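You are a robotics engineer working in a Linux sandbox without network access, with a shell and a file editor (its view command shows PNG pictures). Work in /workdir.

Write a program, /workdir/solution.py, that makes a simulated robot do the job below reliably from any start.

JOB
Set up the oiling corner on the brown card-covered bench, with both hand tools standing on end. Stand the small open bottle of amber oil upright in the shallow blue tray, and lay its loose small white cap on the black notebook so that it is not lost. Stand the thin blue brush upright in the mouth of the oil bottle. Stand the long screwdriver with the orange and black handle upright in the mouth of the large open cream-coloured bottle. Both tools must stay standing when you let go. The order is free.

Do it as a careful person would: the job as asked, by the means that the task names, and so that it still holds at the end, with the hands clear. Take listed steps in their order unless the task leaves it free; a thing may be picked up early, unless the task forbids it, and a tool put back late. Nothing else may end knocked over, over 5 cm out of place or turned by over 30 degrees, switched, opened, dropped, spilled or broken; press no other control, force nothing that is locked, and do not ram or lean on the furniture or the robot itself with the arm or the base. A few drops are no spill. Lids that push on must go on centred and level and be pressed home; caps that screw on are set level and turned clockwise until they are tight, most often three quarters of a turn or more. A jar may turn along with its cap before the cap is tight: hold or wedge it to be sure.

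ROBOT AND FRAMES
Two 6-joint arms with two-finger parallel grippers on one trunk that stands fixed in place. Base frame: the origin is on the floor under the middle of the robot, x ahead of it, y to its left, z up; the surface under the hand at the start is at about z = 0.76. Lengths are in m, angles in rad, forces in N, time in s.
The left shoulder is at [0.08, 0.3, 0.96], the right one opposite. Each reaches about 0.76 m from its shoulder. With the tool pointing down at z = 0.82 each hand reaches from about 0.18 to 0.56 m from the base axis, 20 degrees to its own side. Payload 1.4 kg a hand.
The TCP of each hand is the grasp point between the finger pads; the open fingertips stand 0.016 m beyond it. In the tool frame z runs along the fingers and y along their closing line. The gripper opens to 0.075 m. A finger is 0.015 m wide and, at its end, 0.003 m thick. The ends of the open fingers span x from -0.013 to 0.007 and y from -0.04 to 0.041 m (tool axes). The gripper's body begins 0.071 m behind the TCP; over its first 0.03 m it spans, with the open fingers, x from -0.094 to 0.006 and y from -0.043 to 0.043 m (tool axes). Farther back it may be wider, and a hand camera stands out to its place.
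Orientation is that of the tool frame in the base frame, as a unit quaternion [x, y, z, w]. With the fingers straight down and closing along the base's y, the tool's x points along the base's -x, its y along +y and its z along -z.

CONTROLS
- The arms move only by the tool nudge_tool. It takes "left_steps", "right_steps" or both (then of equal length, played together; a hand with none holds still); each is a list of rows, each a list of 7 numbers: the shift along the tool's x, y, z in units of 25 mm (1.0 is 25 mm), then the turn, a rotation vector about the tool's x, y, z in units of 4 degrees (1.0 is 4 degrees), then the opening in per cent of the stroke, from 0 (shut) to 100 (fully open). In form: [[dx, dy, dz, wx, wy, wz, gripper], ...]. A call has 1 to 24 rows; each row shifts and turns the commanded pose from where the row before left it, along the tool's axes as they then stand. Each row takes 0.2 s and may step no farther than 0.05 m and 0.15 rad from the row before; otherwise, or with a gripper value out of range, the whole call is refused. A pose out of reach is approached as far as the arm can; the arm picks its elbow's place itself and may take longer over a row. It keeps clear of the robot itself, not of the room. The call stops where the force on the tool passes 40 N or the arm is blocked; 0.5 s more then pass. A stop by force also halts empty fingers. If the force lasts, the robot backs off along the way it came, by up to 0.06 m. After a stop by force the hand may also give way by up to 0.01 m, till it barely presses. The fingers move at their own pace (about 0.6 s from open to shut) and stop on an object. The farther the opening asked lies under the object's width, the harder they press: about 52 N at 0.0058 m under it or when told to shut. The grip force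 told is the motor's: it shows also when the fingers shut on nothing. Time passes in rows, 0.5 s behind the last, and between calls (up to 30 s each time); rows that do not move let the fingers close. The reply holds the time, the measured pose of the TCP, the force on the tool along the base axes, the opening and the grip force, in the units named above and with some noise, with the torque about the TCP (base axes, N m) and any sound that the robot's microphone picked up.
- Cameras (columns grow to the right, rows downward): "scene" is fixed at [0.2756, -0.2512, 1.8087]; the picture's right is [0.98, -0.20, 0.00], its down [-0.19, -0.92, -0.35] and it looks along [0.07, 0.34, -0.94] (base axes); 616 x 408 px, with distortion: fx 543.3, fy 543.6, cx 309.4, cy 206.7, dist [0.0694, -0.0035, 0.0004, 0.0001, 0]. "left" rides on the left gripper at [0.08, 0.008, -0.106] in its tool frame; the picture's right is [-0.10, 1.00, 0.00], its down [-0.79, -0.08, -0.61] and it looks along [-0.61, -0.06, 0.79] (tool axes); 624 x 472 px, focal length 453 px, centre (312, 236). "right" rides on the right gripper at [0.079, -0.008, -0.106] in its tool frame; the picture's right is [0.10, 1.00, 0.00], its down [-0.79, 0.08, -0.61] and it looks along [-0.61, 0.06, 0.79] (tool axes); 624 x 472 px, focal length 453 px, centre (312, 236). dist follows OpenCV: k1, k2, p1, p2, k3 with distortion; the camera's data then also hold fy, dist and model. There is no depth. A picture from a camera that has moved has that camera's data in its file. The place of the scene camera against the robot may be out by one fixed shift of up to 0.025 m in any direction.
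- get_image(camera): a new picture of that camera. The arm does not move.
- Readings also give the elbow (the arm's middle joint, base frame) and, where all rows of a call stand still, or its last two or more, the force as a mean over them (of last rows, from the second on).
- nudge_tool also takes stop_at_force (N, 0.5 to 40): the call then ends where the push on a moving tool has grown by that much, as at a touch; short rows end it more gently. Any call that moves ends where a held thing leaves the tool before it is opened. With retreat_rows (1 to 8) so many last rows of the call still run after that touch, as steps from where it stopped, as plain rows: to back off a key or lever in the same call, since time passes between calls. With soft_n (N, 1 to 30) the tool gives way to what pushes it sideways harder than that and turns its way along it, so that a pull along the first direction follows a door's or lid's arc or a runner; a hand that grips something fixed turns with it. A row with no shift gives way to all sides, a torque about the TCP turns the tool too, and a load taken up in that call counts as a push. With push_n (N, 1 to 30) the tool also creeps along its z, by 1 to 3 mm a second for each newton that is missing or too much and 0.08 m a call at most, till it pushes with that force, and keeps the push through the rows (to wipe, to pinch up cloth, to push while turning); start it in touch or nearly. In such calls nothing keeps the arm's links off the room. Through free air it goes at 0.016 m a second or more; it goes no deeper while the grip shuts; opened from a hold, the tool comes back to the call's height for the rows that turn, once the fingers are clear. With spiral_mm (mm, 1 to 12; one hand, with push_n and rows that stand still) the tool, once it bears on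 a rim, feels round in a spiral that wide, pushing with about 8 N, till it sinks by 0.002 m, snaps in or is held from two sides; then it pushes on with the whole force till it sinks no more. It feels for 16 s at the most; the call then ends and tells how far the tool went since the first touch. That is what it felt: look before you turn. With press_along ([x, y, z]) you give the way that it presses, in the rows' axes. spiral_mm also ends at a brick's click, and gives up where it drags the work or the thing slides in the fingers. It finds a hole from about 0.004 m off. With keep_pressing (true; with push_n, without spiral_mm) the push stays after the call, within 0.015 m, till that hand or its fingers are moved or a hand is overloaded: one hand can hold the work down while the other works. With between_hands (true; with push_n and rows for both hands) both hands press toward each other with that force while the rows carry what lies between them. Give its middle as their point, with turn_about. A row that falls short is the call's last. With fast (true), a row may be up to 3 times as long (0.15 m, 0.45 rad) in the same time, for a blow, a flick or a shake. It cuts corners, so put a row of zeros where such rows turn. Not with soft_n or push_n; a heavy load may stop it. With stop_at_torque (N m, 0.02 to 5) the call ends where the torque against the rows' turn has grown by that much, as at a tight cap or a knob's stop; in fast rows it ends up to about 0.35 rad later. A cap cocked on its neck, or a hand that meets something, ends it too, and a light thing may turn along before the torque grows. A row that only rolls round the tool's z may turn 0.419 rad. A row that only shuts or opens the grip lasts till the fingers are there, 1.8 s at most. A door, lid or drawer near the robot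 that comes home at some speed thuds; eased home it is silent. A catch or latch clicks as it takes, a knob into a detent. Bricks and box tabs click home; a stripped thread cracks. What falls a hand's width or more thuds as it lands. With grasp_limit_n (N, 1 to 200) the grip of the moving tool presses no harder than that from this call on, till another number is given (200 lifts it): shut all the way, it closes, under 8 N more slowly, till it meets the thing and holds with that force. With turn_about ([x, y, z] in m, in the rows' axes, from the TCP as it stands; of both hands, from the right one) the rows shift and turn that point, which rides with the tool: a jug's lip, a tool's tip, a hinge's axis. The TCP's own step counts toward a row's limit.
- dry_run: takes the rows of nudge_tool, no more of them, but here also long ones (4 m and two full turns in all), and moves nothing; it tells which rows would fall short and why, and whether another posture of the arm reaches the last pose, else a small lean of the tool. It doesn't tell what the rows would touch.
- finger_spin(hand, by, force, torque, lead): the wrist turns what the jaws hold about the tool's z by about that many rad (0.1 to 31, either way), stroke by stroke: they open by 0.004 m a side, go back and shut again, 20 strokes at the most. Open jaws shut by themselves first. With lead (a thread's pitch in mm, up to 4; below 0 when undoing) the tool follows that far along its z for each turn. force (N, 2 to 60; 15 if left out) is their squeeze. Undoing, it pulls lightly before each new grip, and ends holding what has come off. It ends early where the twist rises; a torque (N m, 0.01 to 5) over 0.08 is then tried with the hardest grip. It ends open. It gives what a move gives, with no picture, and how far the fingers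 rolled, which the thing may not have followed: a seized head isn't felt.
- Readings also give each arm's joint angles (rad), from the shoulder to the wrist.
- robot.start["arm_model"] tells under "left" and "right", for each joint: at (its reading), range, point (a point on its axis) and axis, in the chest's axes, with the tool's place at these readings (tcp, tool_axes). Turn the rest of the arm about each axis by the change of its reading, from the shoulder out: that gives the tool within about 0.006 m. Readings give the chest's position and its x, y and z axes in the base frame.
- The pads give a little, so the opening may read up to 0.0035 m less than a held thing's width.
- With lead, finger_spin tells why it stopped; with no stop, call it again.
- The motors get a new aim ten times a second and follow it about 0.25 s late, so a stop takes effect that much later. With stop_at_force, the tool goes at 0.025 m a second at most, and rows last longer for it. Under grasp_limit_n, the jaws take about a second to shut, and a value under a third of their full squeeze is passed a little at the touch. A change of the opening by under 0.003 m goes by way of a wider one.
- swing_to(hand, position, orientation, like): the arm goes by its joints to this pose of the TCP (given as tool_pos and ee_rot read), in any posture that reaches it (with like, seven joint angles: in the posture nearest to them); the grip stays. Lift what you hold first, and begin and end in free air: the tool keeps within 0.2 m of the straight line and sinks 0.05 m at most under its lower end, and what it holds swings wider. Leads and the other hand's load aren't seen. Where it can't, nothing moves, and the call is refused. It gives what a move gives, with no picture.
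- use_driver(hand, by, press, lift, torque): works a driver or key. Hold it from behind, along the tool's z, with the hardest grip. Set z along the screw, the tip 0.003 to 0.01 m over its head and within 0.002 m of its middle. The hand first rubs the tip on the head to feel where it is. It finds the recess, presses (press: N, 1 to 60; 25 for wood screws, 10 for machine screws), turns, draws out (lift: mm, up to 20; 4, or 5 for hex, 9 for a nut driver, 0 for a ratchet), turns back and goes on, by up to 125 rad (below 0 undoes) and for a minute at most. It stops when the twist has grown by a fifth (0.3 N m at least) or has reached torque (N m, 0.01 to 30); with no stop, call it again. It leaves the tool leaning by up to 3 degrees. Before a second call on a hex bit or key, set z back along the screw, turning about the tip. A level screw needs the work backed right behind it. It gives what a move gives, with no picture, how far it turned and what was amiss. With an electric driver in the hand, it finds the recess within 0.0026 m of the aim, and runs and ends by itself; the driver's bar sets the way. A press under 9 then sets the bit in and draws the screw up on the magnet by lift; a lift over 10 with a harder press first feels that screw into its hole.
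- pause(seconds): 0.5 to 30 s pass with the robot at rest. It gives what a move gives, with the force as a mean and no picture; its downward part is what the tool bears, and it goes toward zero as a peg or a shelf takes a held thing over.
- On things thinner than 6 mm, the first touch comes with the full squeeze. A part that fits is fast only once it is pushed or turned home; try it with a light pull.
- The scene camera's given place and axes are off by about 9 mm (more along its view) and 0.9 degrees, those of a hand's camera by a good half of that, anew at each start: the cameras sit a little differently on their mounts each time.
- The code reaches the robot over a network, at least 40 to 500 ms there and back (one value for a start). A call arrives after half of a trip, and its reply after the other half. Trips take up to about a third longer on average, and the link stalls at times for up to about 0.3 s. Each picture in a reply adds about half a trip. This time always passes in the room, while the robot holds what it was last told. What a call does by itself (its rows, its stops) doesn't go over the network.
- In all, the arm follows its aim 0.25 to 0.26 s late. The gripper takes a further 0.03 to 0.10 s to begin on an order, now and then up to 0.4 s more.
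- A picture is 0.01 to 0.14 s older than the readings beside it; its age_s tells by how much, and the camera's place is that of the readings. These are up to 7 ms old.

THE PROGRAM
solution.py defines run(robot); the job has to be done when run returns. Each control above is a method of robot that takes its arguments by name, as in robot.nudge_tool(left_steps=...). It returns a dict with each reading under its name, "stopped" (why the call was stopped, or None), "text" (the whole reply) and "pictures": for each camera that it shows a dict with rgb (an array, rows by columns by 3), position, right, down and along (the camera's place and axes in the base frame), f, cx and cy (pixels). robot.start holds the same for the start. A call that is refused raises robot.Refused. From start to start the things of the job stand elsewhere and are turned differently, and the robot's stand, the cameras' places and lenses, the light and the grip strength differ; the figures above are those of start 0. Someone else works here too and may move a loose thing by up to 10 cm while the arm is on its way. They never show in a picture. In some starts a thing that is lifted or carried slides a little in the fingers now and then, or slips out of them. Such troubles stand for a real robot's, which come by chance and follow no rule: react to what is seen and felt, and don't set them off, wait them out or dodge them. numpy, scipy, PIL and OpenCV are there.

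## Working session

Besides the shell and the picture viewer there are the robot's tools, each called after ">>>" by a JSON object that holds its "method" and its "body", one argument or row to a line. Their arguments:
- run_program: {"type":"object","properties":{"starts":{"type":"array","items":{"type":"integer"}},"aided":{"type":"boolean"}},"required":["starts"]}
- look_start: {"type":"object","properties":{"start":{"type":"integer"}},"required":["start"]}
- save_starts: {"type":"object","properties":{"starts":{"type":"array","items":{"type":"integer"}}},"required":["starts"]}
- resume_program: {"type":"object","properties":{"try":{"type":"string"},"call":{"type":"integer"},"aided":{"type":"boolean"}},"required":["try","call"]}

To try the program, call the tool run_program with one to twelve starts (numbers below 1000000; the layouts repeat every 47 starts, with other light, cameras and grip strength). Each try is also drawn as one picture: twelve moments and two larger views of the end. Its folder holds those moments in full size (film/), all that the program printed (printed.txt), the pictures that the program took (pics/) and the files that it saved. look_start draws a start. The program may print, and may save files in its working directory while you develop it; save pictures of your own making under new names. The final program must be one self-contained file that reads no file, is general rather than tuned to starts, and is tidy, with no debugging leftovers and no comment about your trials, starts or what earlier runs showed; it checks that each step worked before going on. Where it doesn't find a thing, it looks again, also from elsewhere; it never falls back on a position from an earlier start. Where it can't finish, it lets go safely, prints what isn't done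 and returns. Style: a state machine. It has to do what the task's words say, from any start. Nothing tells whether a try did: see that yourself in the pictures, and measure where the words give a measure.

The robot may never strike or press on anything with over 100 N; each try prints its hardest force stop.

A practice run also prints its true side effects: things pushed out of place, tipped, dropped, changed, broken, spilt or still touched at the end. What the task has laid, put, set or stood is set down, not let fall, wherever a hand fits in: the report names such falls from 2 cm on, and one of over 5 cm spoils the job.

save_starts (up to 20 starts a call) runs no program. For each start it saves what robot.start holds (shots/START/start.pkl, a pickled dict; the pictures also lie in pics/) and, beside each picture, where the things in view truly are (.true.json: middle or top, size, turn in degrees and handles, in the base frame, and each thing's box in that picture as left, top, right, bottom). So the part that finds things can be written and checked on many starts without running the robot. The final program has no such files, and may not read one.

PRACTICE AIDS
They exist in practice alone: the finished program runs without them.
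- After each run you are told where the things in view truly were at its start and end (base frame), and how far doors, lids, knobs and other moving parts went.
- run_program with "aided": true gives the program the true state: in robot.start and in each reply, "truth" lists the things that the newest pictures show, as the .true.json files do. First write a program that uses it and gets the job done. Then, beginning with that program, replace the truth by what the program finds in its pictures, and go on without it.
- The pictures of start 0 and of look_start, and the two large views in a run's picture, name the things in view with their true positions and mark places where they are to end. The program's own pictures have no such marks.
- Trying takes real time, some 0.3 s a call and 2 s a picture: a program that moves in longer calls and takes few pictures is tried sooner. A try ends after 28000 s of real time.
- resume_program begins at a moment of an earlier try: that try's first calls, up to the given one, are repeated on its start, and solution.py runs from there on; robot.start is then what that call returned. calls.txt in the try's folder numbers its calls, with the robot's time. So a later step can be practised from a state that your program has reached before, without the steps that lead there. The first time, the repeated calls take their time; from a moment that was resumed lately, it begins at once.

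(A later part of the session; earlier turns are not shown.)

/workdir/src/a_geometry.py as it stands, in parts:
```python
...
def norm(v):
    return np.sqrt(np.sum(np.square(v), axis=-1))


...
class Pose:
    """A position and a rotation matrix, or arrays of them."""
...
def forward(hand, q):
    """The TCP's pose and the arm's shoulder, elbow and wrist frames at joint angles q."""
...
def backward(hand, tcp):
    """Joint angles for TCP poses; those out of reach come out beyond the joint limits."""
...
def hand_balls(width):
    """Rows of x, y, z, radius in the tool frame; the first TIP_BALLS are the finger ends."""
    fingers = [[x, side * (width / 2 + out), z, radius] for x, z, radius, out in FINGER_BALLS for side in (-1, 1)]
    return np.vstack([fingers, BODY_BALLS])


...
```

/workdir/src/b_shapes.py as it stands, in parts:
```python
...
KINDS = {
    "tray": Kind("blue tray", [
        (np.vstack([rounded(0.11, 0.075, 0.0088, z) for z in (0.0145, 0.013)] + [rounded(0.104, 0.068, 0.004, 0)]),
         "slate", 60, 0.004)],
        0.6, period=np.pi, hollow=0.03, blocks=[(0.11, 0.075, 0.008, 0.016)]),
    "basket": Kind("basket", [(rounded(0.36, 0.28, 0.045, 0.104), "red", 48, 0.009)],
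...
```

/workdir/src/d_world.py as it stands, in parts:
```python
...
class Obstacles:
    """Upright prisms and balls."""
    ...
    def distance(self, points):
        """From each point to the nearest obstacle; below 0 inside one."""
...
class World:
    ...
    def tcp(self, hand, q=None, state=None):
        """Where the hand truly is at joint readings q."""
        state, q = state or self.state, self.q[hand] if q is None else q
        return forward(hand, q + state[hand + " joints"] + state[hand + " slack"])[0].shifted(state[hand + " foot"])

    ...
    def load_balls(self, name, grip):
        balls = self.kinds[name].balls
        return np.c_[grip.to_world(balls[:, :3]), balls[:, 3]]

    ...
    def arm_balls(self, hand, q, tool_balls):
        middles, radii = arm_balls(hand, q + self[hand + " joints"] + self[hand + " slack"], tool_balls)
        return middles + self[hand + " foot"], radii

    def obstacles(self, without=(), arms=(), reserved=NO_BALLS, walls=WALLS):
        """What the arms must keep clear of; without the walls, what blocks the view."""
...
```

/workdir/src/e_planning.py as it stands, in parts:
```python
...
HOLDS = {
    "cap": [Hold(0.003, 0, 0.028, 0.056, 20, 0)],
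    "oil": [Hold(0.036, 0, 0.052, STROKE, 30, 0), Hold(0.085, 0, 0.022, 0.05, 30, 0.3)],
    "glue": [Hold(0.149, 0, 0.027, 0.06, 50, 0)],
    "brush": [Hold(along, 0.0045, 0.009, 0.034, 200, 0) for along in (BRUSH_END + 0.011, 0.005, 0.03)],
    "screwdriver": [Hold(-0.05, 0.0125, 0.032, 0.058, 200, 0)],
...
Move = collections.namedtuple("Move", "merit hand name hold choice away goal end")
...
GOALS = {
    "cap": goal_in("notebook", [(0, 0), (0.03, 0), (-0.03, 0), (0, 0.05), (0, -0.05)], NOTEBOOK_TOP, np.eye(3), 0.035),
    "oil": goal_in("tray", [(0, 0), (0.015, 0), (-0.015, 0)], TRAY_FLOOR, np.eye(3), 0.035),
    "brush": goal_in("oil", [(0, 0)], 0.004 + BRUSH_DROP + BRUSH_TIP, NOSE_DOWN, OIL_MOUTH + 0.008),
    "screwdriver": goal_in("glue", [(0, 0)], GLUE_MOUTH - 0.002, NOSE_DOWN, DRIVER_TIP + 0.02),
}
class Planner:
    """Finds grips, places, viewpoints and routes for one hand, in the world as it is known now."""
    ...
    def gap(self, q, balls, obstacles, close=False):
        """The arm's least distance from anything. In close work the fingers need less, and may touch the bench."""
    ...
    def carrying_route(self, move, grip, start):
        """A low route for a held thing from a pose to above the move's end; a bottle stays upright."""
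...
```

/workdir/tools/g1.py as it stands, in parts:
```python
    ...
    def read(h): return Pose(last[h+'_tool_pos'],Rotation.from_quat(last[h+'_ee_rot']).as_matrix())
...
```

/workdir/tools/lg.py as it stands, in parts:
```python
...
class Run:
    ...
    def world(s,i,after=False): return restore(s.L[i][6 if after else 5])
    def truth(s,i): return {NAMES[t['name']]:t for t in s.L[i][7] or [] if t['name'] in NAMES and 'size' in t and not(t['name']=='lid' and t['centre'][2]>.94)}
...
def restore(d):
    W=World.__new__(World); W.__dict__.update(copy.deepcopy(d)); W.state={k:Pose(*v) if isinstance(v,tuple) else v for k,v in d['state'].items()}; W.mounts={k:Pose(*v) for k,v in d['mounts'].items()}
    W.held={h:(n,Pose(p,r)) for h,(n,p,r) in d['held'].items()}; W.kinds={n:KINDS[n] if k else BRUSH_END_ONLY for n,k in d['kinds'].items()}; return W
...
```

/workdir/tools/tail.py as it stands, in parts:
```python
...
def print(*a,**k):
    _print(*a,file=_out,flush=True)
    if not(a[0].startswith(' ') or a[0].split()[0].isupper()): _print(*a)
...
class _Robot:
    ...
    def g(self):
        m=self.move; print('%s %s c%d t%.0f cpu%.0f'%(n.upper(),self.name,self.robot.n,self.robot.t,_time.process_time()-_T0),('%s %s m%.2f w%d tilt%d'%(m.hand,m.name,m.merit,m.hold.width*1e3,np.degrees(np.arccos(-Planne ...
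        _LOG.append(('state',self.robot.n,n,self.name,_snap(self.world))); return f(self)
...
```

```bash
cd /workdir; cat runs/017_start3/dev.txt; cat tools/dev.py
```

```text
SURVEY None c4 t10 cpu0  
   L0 c5 s tra!0.94/1.0 bas!0.99/1.0 not!0.98/1.0 glu!0.95/1.0 oil!0.64/1.0 cap!0.95/1.0 scr!0.78/1.0 bru!0.72/1.0 tap!0.97/1.0 sho!0.91/1.0
   L1 c6 s tra+0.95/1.0 not+1.00/1.0 glu+0.95/1.0 oil+0.65/1.0 cap+0.94/1.0 scr+0.78/1.0 bru+0.76/1.0
   L2 c8 l tra+0.82/1.0
   L3 c10 l tra-0.55/0.2 glu!0.88/1.0 oil-0.17/0.6 bru-0.39/0.7
   L4 c12 l bru!0.82/1.0
   L5 c14 l glu+0.73/0.4 oil+0.74/1.0
   L6 c16 l scr+0.78/1.0
   L7 c20 r tra+0.69/0.7 cap+0.71/1.0
   L8 c22 r tra+0.99/0.4 glu+0.74/1.0 oil-0.32/0.6 bru+0.98/0.6
   L9 c24 r scr+0.83/0.7 bru+0.98/1.0
   L10 c26 r oil+0.77/1.0
   L11 c28 r tra+0.77/0.3 cap+0.94/1.0 scr+0.75/1.0 bru+0.62/0.2
CHOOSE None c28 t84 cpu11  
   L12 c30 s tra+0.94/1.0 not+1.00/1.0 glu+0.95/1.0 oil+0.66/1.0 cap+0.94/1.0 scr+0.78/1.0 bru+0.76/1.0
FIND cap c30 t90 cpu11  
PLAN cap c30 t90 cpu11  
REACH cap c30 t90 cpu15 right cap m1.80 w28 tilt29 
   L13 c33 s tra+0.93/0.9 not+0.98/1.0 glu+0.90/1.0 oil+0.67/1.0 scr+0.78/0.5 bru+0.74/1.0
   L14 c34 r tra+1.00/0.6 not+0.91/0.5 cap+0.83/1.0
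      settle 3.0: 4.4 1.7 strain 4.6 err [-0.4 -1.1 -1.3]
      settle 3.0: 35.5 0.6 strain 4.5 err [ 0.4 -0.4  0.1]
   L15 c37 r tra+1.00/0.4 not+0.81/0.4 cap+0.82/1.0
      settle 1.7: 16.1 2.6 2.7 4.1 1.1 strain 1.3 err [-0.8 -0.2 -0.7]
      settle 2.0: 8.8 0.9 strain 2.6 err [0.1 0.8 0.2]
GRASP cap c42 t114 cpu16  
      settle 4.0: 25.0 3.6 strain 6.3 err [-1.3 -2.4 -2.3]
   L16 c45 r tra+1.00/0.5 not+0.80/0.4 cap-0.54/0.7
CARRY cap c45 t119 cpu16 width 0.0269 
   L17 c47 r not-0.48/0.2 cap-0.51/0.7
ALIGN cap c47 t124 cpu17 width 0.0269 
   L18 c48 s tra+0.94/1.0 not+0.86/0.5 glu+0.90/1.0 oil+0.68/1.0 bru+0.75/1.0
      settle 1.5: 5.2 1.7 1.4 strain 7.4 err [ 1.3 -0.  -0.7]
LOWER cap c50 t128 cpu17  
      settle 2.0: 12.4 2.8 1.3 strain 8.3 err [-0.4  0.9 -0.9]
      settle 2.0: 12.1 1.8 strain 8.4 err [ 0.3 -1.7  0.5]
      settle 1.5: 9.7 2.4 2.4 strain 14.7 err [0.8 0.8 2.1]
LET_GO cap c55 t134 cpu17 width 0.0269 
CHOOSE cap c57 t138 cpu17  
   L19 c60 s tra+0.94/1.0 not+1.00/1.0 glu+0.95/1.0 oil+0.65/1.0 cap+0.98/1.0 scr+0.79/1.0 bru+0.76/1.0
FIND cap c60 t146 cpu17  
CHOOSE cap c60 t146 cpu17  
   L20 c61 s tra+0.95/1.0 not+1.00/1.0 glu+0.95/1.0 oil+0.65/1.0 cap+0.99/1.0 scr+0.78/1.0 bru+0.76/1.0
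FIND oil c61 t146 cpu18  
PLAN oil c61 t146 cpu18  
REACH oil c61 t146 cpu18 right oil m1.57 w22 tilt50 
   L21 c64 s tra+0.95/1.0 not+1.00/1.0 glu+0.86/1.0 cap+0.99/1.0 scr+0.80/1.0 bru+0.74/1.0
   L22 c65 r oil+0.82/0.7
      settle 3.0: 2.6 strain 6.5 err [ 0.7 -0.5  2.4]
      settle 3.0: 37.0 3.3 0.6 strain 3.4 err [-0.2 -0.6 -0.1]
   L23 c68 r oil+0.71/0.8
      settle 1.7: 16.2 1.9 1.7 strain 2.8 err [ 0.9 -1.2  0.7]
      settle 2.0: 8.7 1.7 strain 3.5 err [0.9 1.  1. ]
GRASP oil c71 t162 cpu19  
      settle 4.0: 25.0 11.7 1.0 strain 17.5 err [-0.1  0.7  0.7]
   L24 c75 r oil+0.56/0.7
CARRY oil c75 t168 cpu19 width 0.0209 
   L25 c77 r oil+0.56/0.7
ALIGN oil c77 t174 cpu19 width 0.0209 
   L26 c78 s tra+0.79/0.4 not+1.00/1.0 glu+0.92/0.8 cap+0.99/1.0 scr+0.81/0.9
   L27 c80 l tra+0.82/0.7 glu+0.73/0.4 oil+0.69/1.0
      settle 1.5: 10.0 2.5 1.2 strain 7.4 err [-0.1 -1.2  0.4]
LOWER oil c82 t184 cpu20  
      settle 2.0: 13.4 1.2 strain 3.8 err [0.  1.  0.1]
      settle 2.0: 13.1 0.9 strain 3.4 err [0.4 0.3 0.8]
      settle 1.5: 9.8 0.9 strain 2.9 err [ 0.8 -0.3 -0.1]
LET_GO oil c85 t189 cpu20 width 0.0209 
CHOOSE oil c87 t192 cpu20  
   L28 c90 s tra+0.85/1.0 not+1.00/1.0 glu+0.97/1.0 oil+0.59/1.0 cap+0.99/1.0 scr+0.79/1.0 bru+0.74/1.0
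FIND oil c90 t202 cpu21  
CHOOSE oil c90 t202 cpu21  
   L29 c91 s tra+0.86/1.0 not+1.00/1.0 glu+0.97/1.0 oil+0.59/1.0 cap+0.99/1.0 scr+0.79/1.0 bru+0.75/1.0
FIND brush c91 t202 cpu21  
PLAN brush c91 t202 cpu21  
REACH brush c91 t202 cpu22 left brush m1.75 w9 tilt40 
   L30 c95 s tra+0.81/0.5 not+0.99/0.6 glu+0.98/0.8 oil+0.63/0.8 cap+0.99/1.0 scr+0.78/0.7 bru+0.79/0.7
   L31 c96 l bru+0.91/1.0
      settle 3.0: 3.0 1.0 strain 4.8 err [-0.7 -0.5 -0.4]
      settle 3.0: 35.3 0.3 strain 5.0 err [-0.   0.1  0.2]
   L32 c99 l bru+0.87/1.0
      settle 1.7: 15.0 2.4 2.2 2.0 5.2 3.1 6.3 strain 10.0 err [-2.4  2.7 -5.1]
      settle 3.5: 9.3 7.8 3.4 strain 10.5 err [ 1.7 -0.9  2.8]
GRASP brush c107 t230 cpu23  
      settle 4.0: 40.0 10.3 1.0 strain 12.6 err [0.3 0.1 1. ]
   L33 c111 l 
CARRY brush c111 t235 cpu23 width 0.0075 
   L34 c114 l not+0.84/0.3 glu+0.95/0.9 cap+0.72/0.6
ALIGN brush c114 t245 cpu24 width 0.0075 
   L35 c115 s tra+0.77/0.6 not+1.00/1.0 glu+0.98/0.7 oil+0.63/0.6 cap+0.97/1.0
   L36 c118 r tra+0.90/0.5 glu+0.95/0.8 oil+0.72/0.9 bru+0.80/1.0
   L37 c120 r tra+1.00/0.4 glu+0.92/0.7 oil+0.93/0.7 bru+0.76/1.0
      settle 1.5: 8.0 2.3 1.7 2.7 1.3 strain 7.5 err [ 0.  -0.3 -1.2]
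LOWER brush c124 t262 cpu25  
      settle 2.0: 18.0 2.1 2.5 0.9 strain 5.3 err [-0.1 -0.8 -0.1]
      settle 2.0: 19.1 1.4 strain 6.6 err [-0.2  0.3  1.4]
      settle 2.0: 20.6 1.6 strain 7.7 err [0.2 0.5 1.4]
      settle 2.0: 20.7 0.4 strain 6.4 err [ 0.2  0.4 -0.1]
      settle 2.0: 19.1 1.3 strain 7.1 err [-0.4 -0.6 -1. ]
      settle 1.5: 8.0 0.7 strain 6.5 err [-0.3  0.  -0.7]
LET_GO brush c132 t274 cpu25 width 0.0075 
CHOOSE brush c134 t278 cpu25  
   L38 c138 s tra+0.86/1.0 not+1.00/1.0 glu+0.97/1.0 oil+0.59/1.0 cap+0.99/1.0 scr+0.79/1.0 bru+0.77/0.6
FIND brush c138 t290 cpu26  
   L39 c140 r tra+0.64/0.2 oil+0.76/0.6 bru+1.00/0.6
   L40 c142 r not+1.00/0.6 oil+0.80/0.8 bru+1.00/0.6
CHOOSE brush c142 t301 cpu27  
   L41 c144 s tra+0.87/1.0 not+1.00/1.0 glu+0.97/1.0 oil+0.59/1.0 cap+0.99/1.0 scr+0.79/1.0 bru+0.79/0.6
FIND screwdriver c144 t308 cpu27  
PLAN screwdriver c144 t308 cpu27  
REACH screwdriver c144 t308 cpu28 right screwdriver m1.41 w32 tilt19 
   L42 c148 s tra+0.84/1.0 not+0.90/0.6 glu+0.91/1.0 oil+0.58/1.0 cap+1.00/0.6 bru+0.70/0.6
   L43 c149 r not+0.65/0.3 scr+0.79/0.7
      settle 3.0: 2.1 strain 6.3 err [1.  0.2 1.9]
      settle 3.0: 38.1 3.7 1.2 strain 2.6 err [-0.6  0.3 -1. ]
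   L44 c152 r scr+0.81/0.7
      settle 1.7: 13.2 1.4 strain 6.6 err [ 1.  -0.3  0.9]
      settle 2.0: 10.2 1.2 strain 8.0 err [0.2 0.4 1.1]
GRASP screwdriver c154 t326 cpu29  
      settle 4.0: 40.0 6.3 0.7 strain 6.6 err [0.  0.2 0.2]
   L45 c158 r scr+0.70/0.5
CARRY screwdriver c158 t332 cpu29 width 0.0320 
   L46 c161 r scr+0.82/0.5
ALIGN screwdriver c161 t342 cpu30 width 0.0320 
   L47 c162 s tra+0.86/1.0 not+0.99/1.0 glu+0.92/0.8 oil+0.58/1.0 cap+1.00/1.0 bru+0.77/0.6
   L48 c165 l tra-0.56/0.2 glu+0.89/0.9 oil+0.71/0.4 bru+1.00/0.6
   L49 c168 l glu+0.89/0.8 scr+0.88/0.7
   L50 c170 l glu+0.81/0.9 scr+1.00/0.6 bru+1.00/0.4
      settle 1.5: 8.2 2.8 1.4 strain 5.1 err [ 1.  -0.3  1. ]
LOWER screwdriver c172 t369 cpu32  
      settle 2.0: 23.8 1.8 strain 1.5 err [-0.5 -0.5  1.6]
      settle 2.0: 24.4 0.8 strain 2.5 err [-0.7  0.4 -0.2]
      settle 2.0: 22.6 1.2 strain 2.3 err [ 0.2 -0.2 -1. ]
      settle 2.0: 21.8 1.3 strain 2.0 err [-0.4  0.9  0.8]
      settle 2.0: 23.7 0.9 strain 1.2 err [-0.1  0.8  0.4]
   L51 c178 s tra+0.79/0.5 not+0.92/0.5 glu+0.81/0.4 oil+0.54/0.6 cap+0.99/0.8 bru+0.81/0.6
   L52 c179 l glu+0.79/0.8 scr+0.76/0.8 bru+1.00/0.4
   L53 c182 l glu+0.86/0.7 oil+0.77/0.8 scr+0.83/0.5 bru+1.00/0.6
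      settle 0.8: 4.9 2.6 1.5 0.7 strain 7.6 err [ 0.6  0.3 -0.4]
      settle 1.5: 4.7 2.3 strain 0.8 err [1.2 0.4 1.9]
LET_GO screwdriver c186 t394 cpu33 width 0.0318 
CHOOSE screwdriver c188 t398 cpu33  lean 0.9
   L54 c191 s tra+0.86/1.0 not+1.00/1.0 glu+0.91/0.6 oil+0.57/1.0 cap+0.99/1.0 scr+0.61/0.8 bru+0.79/0.6
FIND screwdriver c191 t408 cpu33  
   L55 c194 r glu+0.92/0.7 scr+0.89/0.7
   L56 c196 r glu+0.92/0.6 scr+0.83/0.7
CHOOSE screwdriver c196 t419 cpu34  lean 12.6
   L57 c198 s tra+0.86/1.0 not+1.00/1.0 glu+0.95/0.7 oil+0.58/1.0 cap+0.99/1.0 scr+0.79/0.8 bru+0.81/0.6
FIND cap c198 t425 cpu35  
CHOOSE cap c198 t425 cpu35  lean 12.8
   L58 c199 s tra+0.86/1.0 not+1.00/1.0 glu+0.95/0.7 oil+0.59/1.0 cap+0.99/1.0 scr+0.78/0.8 bru+0.80/0.6
FIND oil c199 t425 cpu36  
CHOOSE oil c199 t425 cpu36  lean 13.0
   L59 c200 s tra+0.86/1.0 not+1.00/1.0 glu+0.94/0.7 oil+0.60/1.0 cap+0.99/1.0 scr+0.79/0.8 bru+0.82/0.6
FIND brush c200 t425 cpu36  
   L60 c202 r tra+1.00/0.5 oil+0.76/0.8 bru+1.00/0.6
   L61 c204 r tra+0.67/0.3 glu+0.80/0.4 oil+0.77/0.8 bru+1.00/0.6
CHOOSE brush c204 t439 cpu37  lean 13.2
   L62 c206 s tra+0.87/1.0 not+1.00/1.0 glu+0.95/0.7 oil+0.59/1.0 cap+0.99/1.0 scr+0.78/0.8 bru+0.82/0.6
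import glob,pickle,json,time,sys
def src(upto='z'): return ''.join(open(f).read() for f in sorted(glob.glob('/workdir/src/*.py')) if f.split('/')[-1][0]<=upto)
exec(compile(src(),'/workdir/src/all','exec'))
np.set_printoptions(precision=3,suppress=True,linewidth=200)
NAMES={'bobbin tray':'tray','tally book':'notebook','lid':'cap','small oil bottle':'oil','large glue bottle':'glue','small lint brush':'brush','cross screwdriver':'screwdriver','masking tape roll':'tape','red basket':'basket'}
def truth_poses(things):
    T={}
    for t in things:
        n=NAMES.get(t['name'])
        if n and 'size' in t and not(n=='cap' and t['centre'][2]>.9): T[n]=Pose([*t['centre'][:2],t['centre'][2] if n in('brush','screwdriver') else t['foot_top_z'][0] if t['foot_top_z'][0]>.763 else BENCH],spin(2,np.radians(t['yaw'])))
    if 'brush' in T: T['brush']=T['brush']@Pose([-.0125,0,0])
    if 'tray' in T:
        p=T['tray'].p
        for n,o,y in(('tape',(-.038,-.21),0),('basket',(.157,.186),108),('shoe',(.215,-.05),10)): T.setdefault(n,Pose(p+[*o,0],spin(2,np.radians(y))))
    return T
def shot(s): return pickle.load(open(f'/workdir/shots/{s}/start.pkl','rb')),truth_poses(json.load(open(f'/workdir/shots/{s}/pics/000_scene.true.json'))['things'])
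def cam_of(p): u,_,v=np.linalg.svd(np.stack([p['right'],p['down'],p['along']],1)); return Pose(p['position'],u@v)
def grid(ims,cols=3):
    h=max(i.shape[0] for i in ims); w=max(i.shape[1] for i in ims); W=np.zeros((h*((len(ims)+cols-1)//cols),w*cols,3),np.uint8)
    for k,i in enumerate(ims): W[h*(k//cols):h*(k//cols)+i.shape[0],w*(k%cols):w*(k%cols)+i.shape[1]]=i
    return W
def overlay(v,poses,z=1,col=(0,255,0),im=None,cam=None):
    if im is None: im=cv2.resize(np.clip(v.image*(.6+.4*v.open[...,None]),0,255).astype(np.uint8)[...,::-1],None,fx=z,fy=z,interpolation=cv2.INTER_CUBIC)
    for n,P in poses.items():
        for pts,tone,c,_ in KINDS[n].outlines:
            if tone.startswith('all') or (cam or v.camera).to_local(P.to_world(pts))[:,2].min()<.02: continue
            u=(v.project(P.to_world(pts))+.5)*z-.5; cv2.polylines(im,[np.round(cv2.convexHull(u.astype(np.float32))*16).astype(np.int32)],True,col,1,cv2.LINE_AA,4)
    return im
def crop(v,poses,n,size=260,span=None,cam=None,lines=True):
    P=poses[n]; c=P.to_world(KINDS[n].points).mean(0); u=v.project(c[None])[0]; k=int((span or max(norm(KINDS[n].points-KINDS[n].points.mean(0)).max()*1.15,.03))/v.pixel_size(c)); z=size/(2*k)
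    im=np.pad(overlay(v,poses if lines else {},z,cam=cam),((size,size),(size,size),(0,0))); x,y=np.clip((u*z).astype(int)+size//2,0,[im.shape[1]-size,im.shape[0]-size]); return im[y:y+size,x:x+size].copy()
def label(im,t): cv2.putText(im,t,(2,14),0,.45,(0,255,255)); return im
```

View /workdir/runs/017_start3/film.png

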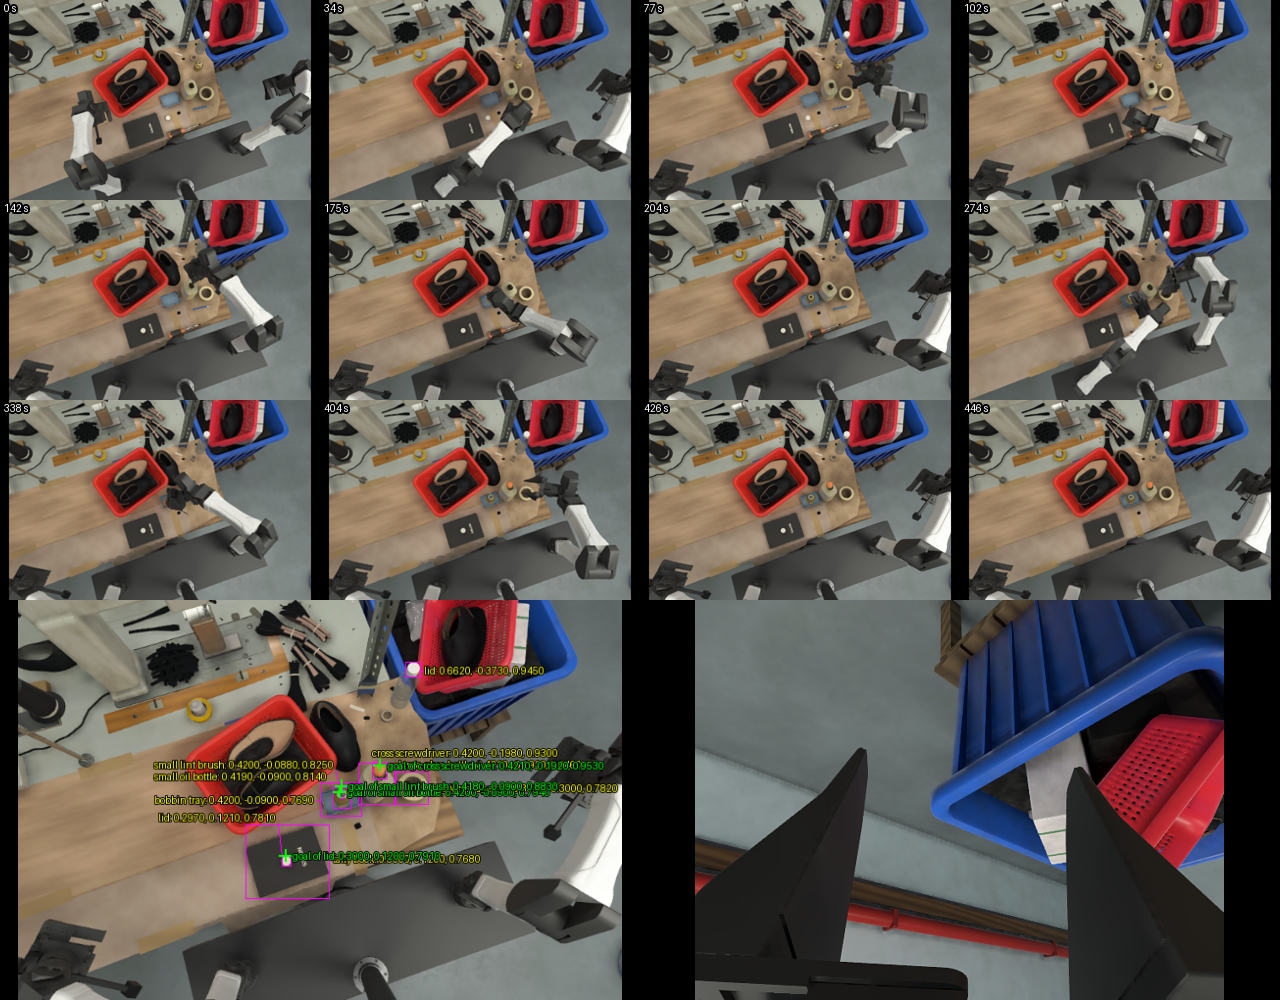

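```bash
cd /workdir; export OMP_NUM_THREADS=1 OPENBLAS_NUM_THREADS=1; cat > tools/t_truth.py <<'E'
exec(open('/workdir/tools/lg.py').read())
for d in sys.argv[1:]:
    R=Run(d); last={}; print(d)
    for i in range(len(R.L)):
        for n,t in R.truth(i).items():
            v=np.r_[t['centre'],t['yaw']]
            if n in last and (norm(v[:3]-last[n][:3])>.0012 or n in('glue','tray','notebook') and abs(v[3]-last[n][3])>1.5):
                st=[s for s in R.S if s[1]<R.L[i][1]][-1]
                print('  L%d c%d %s/%s'%(i,R.L[i][1],st[2],st[3]),n,v,'d',((v-last[n])*[1e3,1e3,1e3,1]).round(0)); last[n]=v
            last.setdefault(n,v)
E
python tools/t_truth.py 017_start3; python - <<'E'
exec(open('/workdir/tools/lg.py').read())
R=Run('017_start3'); print(R.L[-1][7])
E
```

```text
017_start3
  L16 c45 grasp/cap cap [ 0.317 -0.042  0.791 90.   ] d [-3. -2. 23.  0.]
  L17 c47 carry/cap cap [  0.299   0.119   0.818 119.   ] d [-18. 161.  27.  29.]
  L19 c60 choose/cap cap [  0.297   0.121   0.781 120.   ] d [ -2.   2. -37.   1.]
  L24 c75 grasp/oil oil [   0.557   -0.319    0.834 -154.   ] d [ 0. -1. 25. -1.]
  L25 c77 carry/oil oil [   0.416   -0.09     0.841 -119.   ] d [-141.  229.    7.   35.]
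  L25 c77 carry/oil glue [ 0.42  -0.192  0.846 19.   ] d [-7. 11.  0. 21.]
  L28 c90 choose/oil oil [   0.419   -0.09     0.814 -121.   ] d [  3.   0. -27.  -2.]
  L33 c111 grasp/brush brush [  0.314  -0.255   0.804 -97.   ] d [ 0. -1. 40.  0.]
  L34 c114 carry/brush brush [  0.416  -0.098   0.943 -60.   ] d [102. 157. 139.  37.]
  L36 c118 align/brush brush [  0.416  -0.097   0.942 -59.   ] d [ 0.  1. -1.  1.]
  L38 c138 choose/brush brush [  0.42   -0.088   0.825 180.   ] d [   4.    9. -117.  239.]
  L45 c158 grasp/screwdriver screwdriver [  0.221  -0.11    0.816 -88.   ] d [-2.  0. 39.  1.]
  L46 c161 carry/screwdriver screwdriver [   0.409   -0.193    1.05  -111.   ] d [188. -83. 234. -23.]
  L48 c165 align/screwdriver screwdriver [   0.409   -0.194    1.049 -113.   ] d [ 0. -1. -1. -2.]
  L51 c178 lower/screwdriver screwdriver [   0.419   -0.197    0.938 -130.   ] d [  10.   -3. -111.  -17.]
  L54 c191 choose/screwdriver screwdriver [  0.42   -0.198   0.93  -81.   ] d [ 1. -1. -8. 49.]
[{'name': 'small oil bottle', 'centre': [0.419, -0.09, 0.814], 'size': [0.052, 0.052, 0.098], 'yaw': -121.0, 'tilt': 0, 'foot_top_z': [0.765, 0.863]}, {'name': 'bobbin tray', 'centre': [0.42, -0.09, 0.769], 'size': [0.11, 0.075, 0.016], 'yaw': 90.0, 'tilt': 0, 'foot_top_z': [0.761, 0.777]}, {'name': 'small lint brush', 'centre': [0.42, -0.088, 0.825], 'size': [0.111, 0.009, 0.009], 'yaw': 180.0, 'tilt': 90, 'foot_top_z': [0.769, 0.88]}, {'name': 'cross screwdriver', 'centre': [0.42, -0.198, 0.93], 'size': [0.204, 0.034, 0.031], 'yaw': -81.0, 'tilt': 81, 'foot_top_z': [0.825, 1.034], 'handles': [[0.418, -0.181, 0.984]]}, {'name': 'large glue bottle', 'centre': [0.421, -0.192, 0.846], 'size': [0.088, 0.07, 0.172], 'yaw': 19.0, 'tilt': 0, 'foot_top_z': [0.76, 0.932]}, {'name': 'lid', 'centre':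 [0.297, 0.121, 0.781], 'size': [0.028, 0.028, 0.014], 'yaw': 120.0, 'tilt': 0, 'foot_top_z': [0.774, 0.788]}, {'name': 'tally book', 'centre': [0.3, 0.12, 0.768], 'size': [0.155, 0.21, 0.013], 'yaw': 180.0, 'tilt': 0, 'foot_top_z': [0.761, 0.774]}, {'name': 'masking tape roll', 'centre': [0.382, -0.3, 0.782], 'size': [0.086, 0.086, 0.045], 'yaw': 90.0, 'tilt': 0, 'foot_top_z': [0.76, 0.805]}, {'name': 'lid', 'centre': [0.662, -0.373, 0.945], 'size': [0.033, 0.033, 0.016], 'yaw': 90.0, 'tilt': 0, 'foot_top_z': [0.937, 0.953]}]
```

```bash
cd /workdir; export OMP_NUM_THREADS=1 OPENBLAS_NUM_THREADS=1; python - <<'E'
exec(open('/workdir/tools/lg.py').read())
R=Run('017_start3')
e=[e for e in R.log if e[0]=='reply' and e[1]==76][0]
print(e[3]['text'])
m=[m for m in R.M if m[1]==76][0]
W=restore([s for s in R.S if s[2]=='carry' and s[3]=='oil'][0][4])
print('glue est',W['glue'].p,np.degrees(np.arctan2(W['glue'].r[1,0],W['glue'].r[0,0])),'oil',W['oil'].p)
h='right'; P=forward(h,m[4])[0]; print('aim-q',np.degrees(m[4]-m[3]), 'end',np.degrees(m[7]-m[9]))
grip=W.held[h][1]; balls=np.vstack([hand_balls(.022),W.load_balls('oil',grip)])
ob=Obstacles([(W['glue'],l,w,c,W['glue'].p[2]+t) for l,w,c,t in KINDS['glue'].blocks],[])
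for row in np.array(e[2]['right_steps']):
    P=P@Pose(row[:3]*.025,Rotation.from_rotvec(row[3:6]*np.radians(4)).as_matrix())
    q=backward(h,P)-(m[4]-m[3])
    mid,rad=W.arm_balls(h,q,balls); g=ob.distance(mid)-rad; k=g.argmin()
    print((W.tcp(h,q)@grip).p,np.degrees(q).round(0),'gap %.1f'%(g[k]*1e3),k,mid[k],rad[k], 'oil gap %.1f'%(g[len(balls)-3:len(balls)].min()*1e3))
print(len(balls))
E
```

```text
time: 173.9
left_tool_pos: [0.2391, 0.5191, 1.0398]
left_ee_rot: [-0.428, 0.883, 0.087, 0.173]
left_ft_force: [0.1, 0.5, 0.4]
left_wrist_torque: [-0.04, 0.02, -0.03]
left_width: 0.075
left_gripper_force: 0.1
left_joint angles: [-0.88, -0.126, 0.0, 1.71, 1.168, 1.587, 0.021]
left_elbow: [0.052, 0.2899, 1.222]
right_tool_pos: [0.4085, -0.0871, 0.9027]
right_ee_rot: [-0.149, 0.884, 0.058, 0.439]
right_ft_force: [0.2, -2.3, 1.2]
right_wrist_torque: [-0.04, 0.06, 0.05]
right_width: 0.0209
right_gripper_force: 28.3
right_joint angles: [0.639, 0.073, 0.0, 2.316, -0.136, 1.838, 0.175]
right_elbow: [0.0908, -0.2769, 1.2229]
right joints allow a turn about the tool's z of: [1.92, -2.269]
chest position: [0.0001, -0.0, 0.9602]
chest axes: [[1.0, 0.0, 0.0], [0.0, 1.0, 0.0], [0.0, 0.0, 1.0]]
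glue est [ 0.416 -0.201  0.76 ] -4.4582371781975505 oil [ 0.549 -0.32   0.796]
aim-q [ 0.201 -1.103 -0.116 -1.758  0.363  0.117] end [ 0.263  0.387  0.658 -1.838  0.197 -0.019]
[ 0.538 -0.313  0.794] [  3.  20. 114.  -3.  15.  10.] gap 24.7 38 [ 0.386 -0.275  0.898] 0.016 oil gap 90.3
[ 0.531 -0.299  0.803] [  5.  18. 115.  -2.  14.   9.] gap 21.3 38 [ 0.378 -0.269  0.907] 0.016 oil gap 76.1
[ 0.525 -0.286  0.812] [  6.  15. 116.  -1.  13.   8.] gap 21.9 38 [ 0.369 -0.263  0.916] 0.016 oil gap 62.2
[ 0.518 -0.272  0.821] [  7.  13. 117.   1.  12.   7.] gap 26.0 38 [ 0.362 -0.257  0.925] 0.016 oil gap 48.7
[ 0.511 -0.258  0.828] [  9.  11. 117.   2.  11.   6.] gap 30.0 38 [ 0.354 -0.25   0.932] 0.016 oil gap 35.2
[ 0.506 -0.242  0.83 ] [ 11.  10. 119.   1.  11.   6.] gap 24.0 39 [ 0.508 -0.242  0.854] 0.029 oil gap 24.0
[ 0.499 -0.226  0.831] [ 13.   9. 120.   1.  10.   6.] gap 13.2 39 [ 0.501 -0.226  0.855] 0.029 oil gap 13.2
[ 0.489 -0.21   0.831] [ 15.   8. 121.   2.  10.   6.] gap 2.7 39 [ 0.492 -0.21   0.855] 0.029 oil gap 2.7
[ 0.482 -0.194  0.832] [ 18.   7. 121.   2.  10.   5.] gap -5.7 39 [ 0.484 -0.194  0.856] 0.029 oil gap -5.7
[ 0.475 -0.178  0.833] [ 20.   6. 122.   2.  10.   5.] gap -11.8 39 [ 0.477 -0.178  0.857] 0.029 oil gap -11.8
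[ 0.468 -0.162  0.834] [ 22.   6. 122.   2.  10.   5.] gap -10.3 39 [ 0.47  -0.162  0.858] 0.029 oil gap -10.3
[ 0.461 -0.147  0.835] [ 24.   6. 122.   2.  10.   5.] gap -1.8 39 [ 0.463 -0.146  0.859] 0.029 oil gap -1.8
[ 0.455 -0.133  0.834] [ 27.   5. 123.   1.  11.   6.] gap 8.3 39 [ 0.457 -0.133  0.858] 0.029 oil gap 8.3
[ 0.443 -0.124  0.826] [ 29.   5. 126.  -1.  12.   7.] gap 15.9 39 [ 0.445 -0.123  0.849] 0.029 oil gap 15.9
[ 0.432 -0.114  0.817] [ 31.   4. 128.  -3.  13.   8.] gap 24.6 39 [ 0.434 -0.114  0.841] 0.029 oil gap 24.6
[ 0.42  -0.105  0.808] [ 33.   4. 131.  -5.  14.   9.] gap 32.7 10 [ 0.393 -0.13   0.921] 0.009 oil gap 33.2
[ 0.406 -0.097  0.794] [ 36.   6. 133.  -7.  15.  10.] gap 33.2 14 [ 0.372 -0.129  0.924] 0.014 oil gap 40.5
[ 0.402 -0.093  0.79 ] [ 37.   6. 133.  -8.  15.  10.] gap 35.8 14 [ 0.368 -0.126  0.921] 0.014 oil gap 43.9
42
```

```bash
cd /workdir; export OMP_NUM_THREADS=1 OPENBLAS_NUM_THREADS=1; python - <<'E'
exec(open('/workdir/tools/lg.py').read())
R=Run('017_start3')
W=restore([s for s in R.S if s[2]=='carry' and s[3]=='oil'][0][4]); h='right'
pl=Planner(W,h); grip=W.held[h][1]; hold=HOLDS['oil'][1]; goal=GOALS['oil']
merits=pl.merits('oil',hold,grip,goal,W.tcp(h)); end=merits.argmax()
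mv=Move(1,h,'oil',hold,0,None,goal,end)
r=pl.carrying_route(mv,grip,W['oil'])
balls=np.vstack([hand_balls(.022),W.load_balls('oil',grip)])
ob=pl.obstacles(['oil'])
for q in r[::4]:
    mid,rad=W.arm_balls(h,q,balls); g=ob.distance(mid)-rad; k=g.argmin()
    print((W.tcp(h,q)@grip).p,np.degrees(q).round(1),'gap %.1f'%(g[k]*1e3),k, pl.gap(q,balls,ob))
m=[m for m in R.M if m[1]==76][0]; print(np.degrees(m[3]),np.degrees(m[4]),m[5],np.degrees(m[6]))
for m in R.M:
    if 70<m[1]<85: print(m[1],np.degrees(m[7]-m[9]),m[8])
E
```

```text
[ 0.549 -0.32   0.796] [  2.6  21.3 112.6  -4.1  15.7  10.4] gap -11.1 40 -0.011051968574523927
[ 0.545 -0.312  0.801] [  3.3  19.9 113.3  -3.6  15.1   9.9] gap -4.6 40 -0.0045523800849914565
[ 0.541 -0.305  0.806] [  4.1  18.6 113.9  -3.   14.5   9.3] gap 1.9 40 0.0019495329856872544
[ 0.537 -0.298  0.811] [  4.8  17.2 114.5  -2.3  14.    8.8] gap 8.5 40 0.008454009056091307
[ 0.534 -0.29   0.816] [  5.6  15.9 115.   -1.6  13.4   8.3] gap 15.0 40 0.0149608097076416
[ 0.53  -0.283  0.821] [  6.3  14.7 115.4  -0.9  12.9   7.9] gap 21.5 40 0.02147011375427246
[ 0.526 -0.276  0.826] [  7.1  13.4 115.8  -0.1  12.4   7.4] gap 24.3 38 0.02430200093984604
[ 0.523 -0.268  0.831] [  7.9  12.2 116.1   0.8  11.8   6.9] gap 27.6 38 0.02756011375784874
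[ 0.517 -0.256  0.834] [  9.4  11.  116.9   1.1  11.4   6.6] gap 29.2 38 0.029205868780612945
[ 0.509 -0.239  0.835] [ 11.6   9.7 118.2   1.1  11.1   6.3] gap 22.7 39 0.022658708602190016
[ 0.502 -0.221  0.836] [ 13.8   8.6 119.3   1.1  10.9   6.1] gap 11.7 39 0.011676526725292204
[ 0.494 -0.204  0.837] [ 16.2   7.6 120.1   1.2  10.7   5.9] gap 5.1 39 0.005079954028129576
[ 0.486 -0.187  0.838] [ 18.5   6.8 120.8   1.3  10.6   5.8] gap -2.3 39 -0.002337139934301378
[ 0.479 -0.169  0.84 ] [ 20.9   6.1 121.3   1.5  10.4   5.7] gap -5.7 39 -0.0057189994454383865
[ 0.471 -0.152  0.841] [ 23.3   5.6 121.5   1.7  10.3   5.6] gap -1.1 39 -0.0011300303936004653
[ 0.463 -0.135  0.842] [ 25.8   5.3 121.6   1.9  10.2   5.5] gap 8.0 39 0.007984726786613463
[ 0.456 -0.129  0.836] [ 27.1   5.  123.4   0.6  10.8   6. ] gap 6.6 39 0.006616133362054823
[ 0.449 -0.122  0.831] [ 28.5   4.7 125.   -0.7  11.4   6.6] gap 8.2 39 0.008207957357168196
[ 0.441 -0.116  0.825] [ 29.9   4.6 126.6  -2.1  12.1   7.1] gap 12.5 39 0.01253214395046234
[ 0.434 -0.11   0.82 ] [ 31.4   4.5 128.1  -3.4  12.7   7.7] gap 18.0 40 0.018025736421346663
[ 0.426 -0.104  0.815] [ 32.8   4.5 129.5  -4.7  13.4   8.3] gap 21.9 40 0.021866156816482542
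[ 0.419 -0.097  0.809] [ 34.3   4.5 130.9  -6.   14.1   9. ] gap 26.1 39 0.026131614208221434
[ 0.412 -0.091  0.804] [ 35.9   4.7 132.2  -7.3  14.8   9.6] gap 20.7 39 0.020666762351989745
[  2.633  21.305 112.561  -4.12   15.658  10.384] [  2.834  20.202 112.445  -5.878  16.021  10.502] [ 1. -1. -1. -1.  1.  1.] [ 36.643   4.801 132.793  -7.943  15.196   9.959]
71 [-0.237  0.665 -0.306 -0.532 -0.424 -0.348] [-1.  1. -1. -1. -1. -1.]
73 [-0.059 -1.138 -0.54  -0.669 -0.108 -0.239] [-1. -1. -1.  1. -1. -1.]
74 [ 0.139 -1.089 -0.354 -1.529  0.419  0.073] [ 1. -1. -1. -1.  1.  1.]
76 [ 0.263  0.387  0.658 -1.838  0.197 -0.019] [ 1.  1.  1. -1.  1.  1.]
79 [ 0.002  0.617  0.238 -0.468  0.281 -0.186] [-1.  1.  1. -1.  1. -1.]
81 [-0.006  0.601 -1.207  0.033  0.458  0.358] [-1.  1. -1.  1.  1.  1.]
82 [ 0.064  0.554 -0.687 -1.032  0.256  0.115] [-1.  1. -1.  1.  1.  1.]
83 [ 0.265  0.528  0.096 -1.53   0.491 -0.099] [-1.  1.  1. -1. -1. -1.]
84 [ 0.431  0.494  0.375 -1.859  0.726  0.177] [ 1.  1.  1. -1.  1.  1.]
```

```bash
cd /workdir; export OMP_NUM_THREADS=1 OPENBLAS_NUM_THREADS=1; python - <<'E'
exec(open('/workdir/tools/lg.py').read())
R=Run('017_start3')
W=restore([s for s in R.S if s[2]=='carry' and s[3]=='oil'][0][4]); h='right'
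for n in W.kinds: print(n,W[n].p)
print(W.depths)
pl=Planner(W,h); ob=pl.obstacles(['oil']); p=W['oil'].p+[0,0,.05]
for b in ob.blocks: print(b[0].p,b[1:],Obstacles([b],[]).distance(p[None])-.029)
print(Obstacles([],[ob.balls]).distance(p[None])-.029)
for i in range(len(R.L)): print(i,R.world(i,True).depths,end='; ')
E
```

```text
tray [ 0.408 -0.088  0.762]
basket [0.567 0.097 0.762]
notebook [0.289 0.125 0.761]
glue [ 0.416 -0.201  0.76 ]
oil [ 0.549 -0.32   0.796]
cap [0.288 0.125 0.774]
screwdriver [ 0.21  -0.106  0.776]
brush [ 0.303 -0.239  0.765]
tape [ 0.37  -0.298  0.761]
shoe [ 0.596 -0.138  0.761]
[0.52  0.596]
[0.041 0.    0.   ] (0.248, 0.874, 0.0, 0.862) [0.355]
[0. 0. 0.] (0.06, 0.06, 0.03, 2.0) [0.576]
[1.115 0.    0.   ] (1.0, 3.0, 0.0, 2.0) [0.037]
[ 1.044 -0.492  0.   ] (1.0, 3.0, 0.0, 0.97) [-0.007]
[ 0.408 -0.088  0.762] (0.11, 0.075, 0.008, np.float64(0.7778718189221311)) [0.189]
[0.567 0.097 0.762] (0.36, 0.28, 0.04, np.float64(0.8687508595614295)) [0.187]
[0.289 0.125 0.761] (0.155, 0.21, 0.002, np.float64(0.7742434848627429)) [0.363]
[ 0.416 -0.201  0.76 ] (0.088, 0.07, 0.02, np.float64(0.89788592373938)) [0.1]
[ 0.416 -0.201  0.76 ] (0.062, 0.054, 0.025, np.float64(0.90788592373938)) [0.118]
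[ 0.416 -0.201  0.76 ] (0.039, 0.039, 0.0195, np.float64(0.9308859237393801)) [0.129]
[0.288 0.125 0.774] (0.028, 0.028, 0.014, np.float64(0.788274049507371)) [0.476]
[ 0.37  -0.298  0.761] (0.086, 0.086, 0.043, np.float64(0.8053714105008274)) [0.114]
[ 0.596 -0.138  0.761] (0.24, 0.105, 0.05, np.float64(0.8305585323726046)) [0.096]
[0.232]
0 [0.52  0.596]; 1 [0.52  0.596]; 2 [0.52  0.596]; 3 [0.52  0.596]; 4 [0.52  0.596]; 5 [0.52  0.596]; 6 [0.52  0.596]; 7 [0.52  0.596]; 8 [0.52  0.596]; 9 [0.52  0.596]; 10 [0.52  0.596]; 11 [0.52  0.596]; 12 [0.52  0.596]; 13 [0.52  0.596]; 14 [0.52  0.596]; 15 [0.52  0.596]; 16 [0.52  0.596]; 17 [0.52  0.596]; 18 [0.52  0.596]; 19 [0.52  0.596]; 20 [0.52  0.596]; 21 [0.52  0.596]; 22 [0.52  0.596]; 23 [0.52  0.596]; 24 [0.52  0.596]; 25 [0.52  0.596]; 26 [0.52  0.596]; 27 [0.52  0.596]; 28 [0.52  0.596]; 29 [0.52  0.596]; 30 [0.52  0.596]; 31 [0.52  0.596]; 32 [0.52  0.596]; 33 [0.52  0.596]; 34 [0.52  0.596]; 35 [0.52  0.596]; 36 [0.52  0.596]; 37 [0.52  0.596]; 38 [0.52  0.596]; 39 [0.52  0.596]; 40 [0.52  0.596]; 41 [0.52  0.596]; 42 [0.52  0.596]; 43 [0.52  0.596]; 44 [0.52  0.596]; 45 [0.52  0.596]; 46 [0.52  0.596]; 47 [0.52  0.596]; 48 [0.52  0.596]; 49 [0.52  0.596]; 50 [0.52  0.596]; 51 [0.52  0.596]; 52 [0.52  0.596]; 53 [0.52  0.596]; 54 [0.52  0.596]; 55 [0.52  0.596]; 56 [0.52  0.596]; 57 [0.52  0.596]; 58 [0.52  0.596]; 59 [0.52  0.596]; 60 [0.52  0.596]; 61 [0.52  0.596]; 62 [0.52  0.596]; 
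```

```bash
cd /workdir; export OMP_NUM_THREADS=1 OPENBLAS_NUM_THREADS=1; cat > tools/t_truth.py <<'E'
exec(open('/workdir/tools/lg.py').read())
# unplanned displacements, final state
for d in sorted(x.split('/')[-1] for a in sys.argv[1:] for x in glob.glob('/workdir/runs/'+a+'*')):
    R=Run(d); last={}; print(d); was=set(); T={}
    for i in range(len(R.L)):
        for s in R.S:
            if (R.L[i-1][1] if i else 0)<=s[1]<R.L[i][1]: was|={v[0] for v in s[4]['held'].values()}
        now={v[0] for v in R.L[i][5]['held'].values()}; was|=now
        for n,t in R.truth(i).items():
            v=np.r_[t['centre'],t['yaw']]; T[n]=t
            if n in was:
                last[n]=v
                if n not in now: was.discard(n)
            elif n in last and (norm(v[:3]-last[n][:3])>.0015 or n in('glue','tray','notebook') and abs(v[3]-last[n][3])>1.5):
                st=[s for s in R.S if s[1]<R.L[i][1]][-1]
                print('  L%d c%d %s/%s'%(i,R.L[i][1],st[2],st[3]),n,v,'d',((v-last[n])*[1e3,1e3,1e3,1]).round(0)); last[n]=v
            last.setdefault(n,v)
    c=lambda n:np.array(T[n]['centre'])
    print('  END oil-tray',((c('oil')-c('tray'))*1e3)[:2],'cap-nb',((c('cap')-c('notebook'))*1e3),'brush',((c('brush')-c('oil'))*1e3),T['brush']['tilt'],'scr',((c('screwdriver')-c('glue'))*1e3),T['screwdriver']['tilt'])
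E
python tools/t_truth.py 017; for d in runs/017*; do echo $d; cat $d/printed.txt; done
```

```text
017_start11
  END oil-tray [ 2. -4.] cap-nb [-5. -3. 13.] brush [ 4.  0. 10.] 90 scr [-4. -1. 84.] 88
017_start14
  END oil-tray [-4. -1.] cap-nb [-2. -6. 13.] brush [ 3.  0. 11.] 90 scr [-2.  2. 82.] 99
017_start17
  END oil-tray [1. 4.] cap-nb [-4. -4. 13.] brush [ 1. -1. 11.] 90 scr [ 1.  0. 84.] 101
017_start23
  END oil-tray [-3.  0.] cap-nb [ 3.  0. 13.] brush [ 1. -3. 11.] 90 scr [-2. -1. 83.] 100
017_start3
  L25 c77 carry/oil glue [ 0.42  -0.192  0.846 19.   ] d [-7. 11.  0. 21.]
  END oil-tray [-1.  0.] cap-nb [-3.  1. 13.] brush [ 1.  2. 11.] 90 scr [-1. -6. 84.] 81
017_start9
  END oil-tray [1. 0.] cap-nb [ 7.  0. 13.] brush [ 1.  4. 11.] 89 scr [-3.  3. 84.] 88
runs/017_start11
end t405 calls 220 cpu 42
runs/017_start14
carry: the right arm stopped: stopped in row 7 (right hand): the held thing left the tool; the commanded pose is now the measured one
end t553 calls 264 cpu 56
runs/017_start17
end t453 calls 211 cpu 45
runs/017_start23
end t505 calls 261 cpu 93
runs/017_start3
end t445 calls 206 cpu 37
runs/017_start9
end t410 calls 240 cpu 43
```

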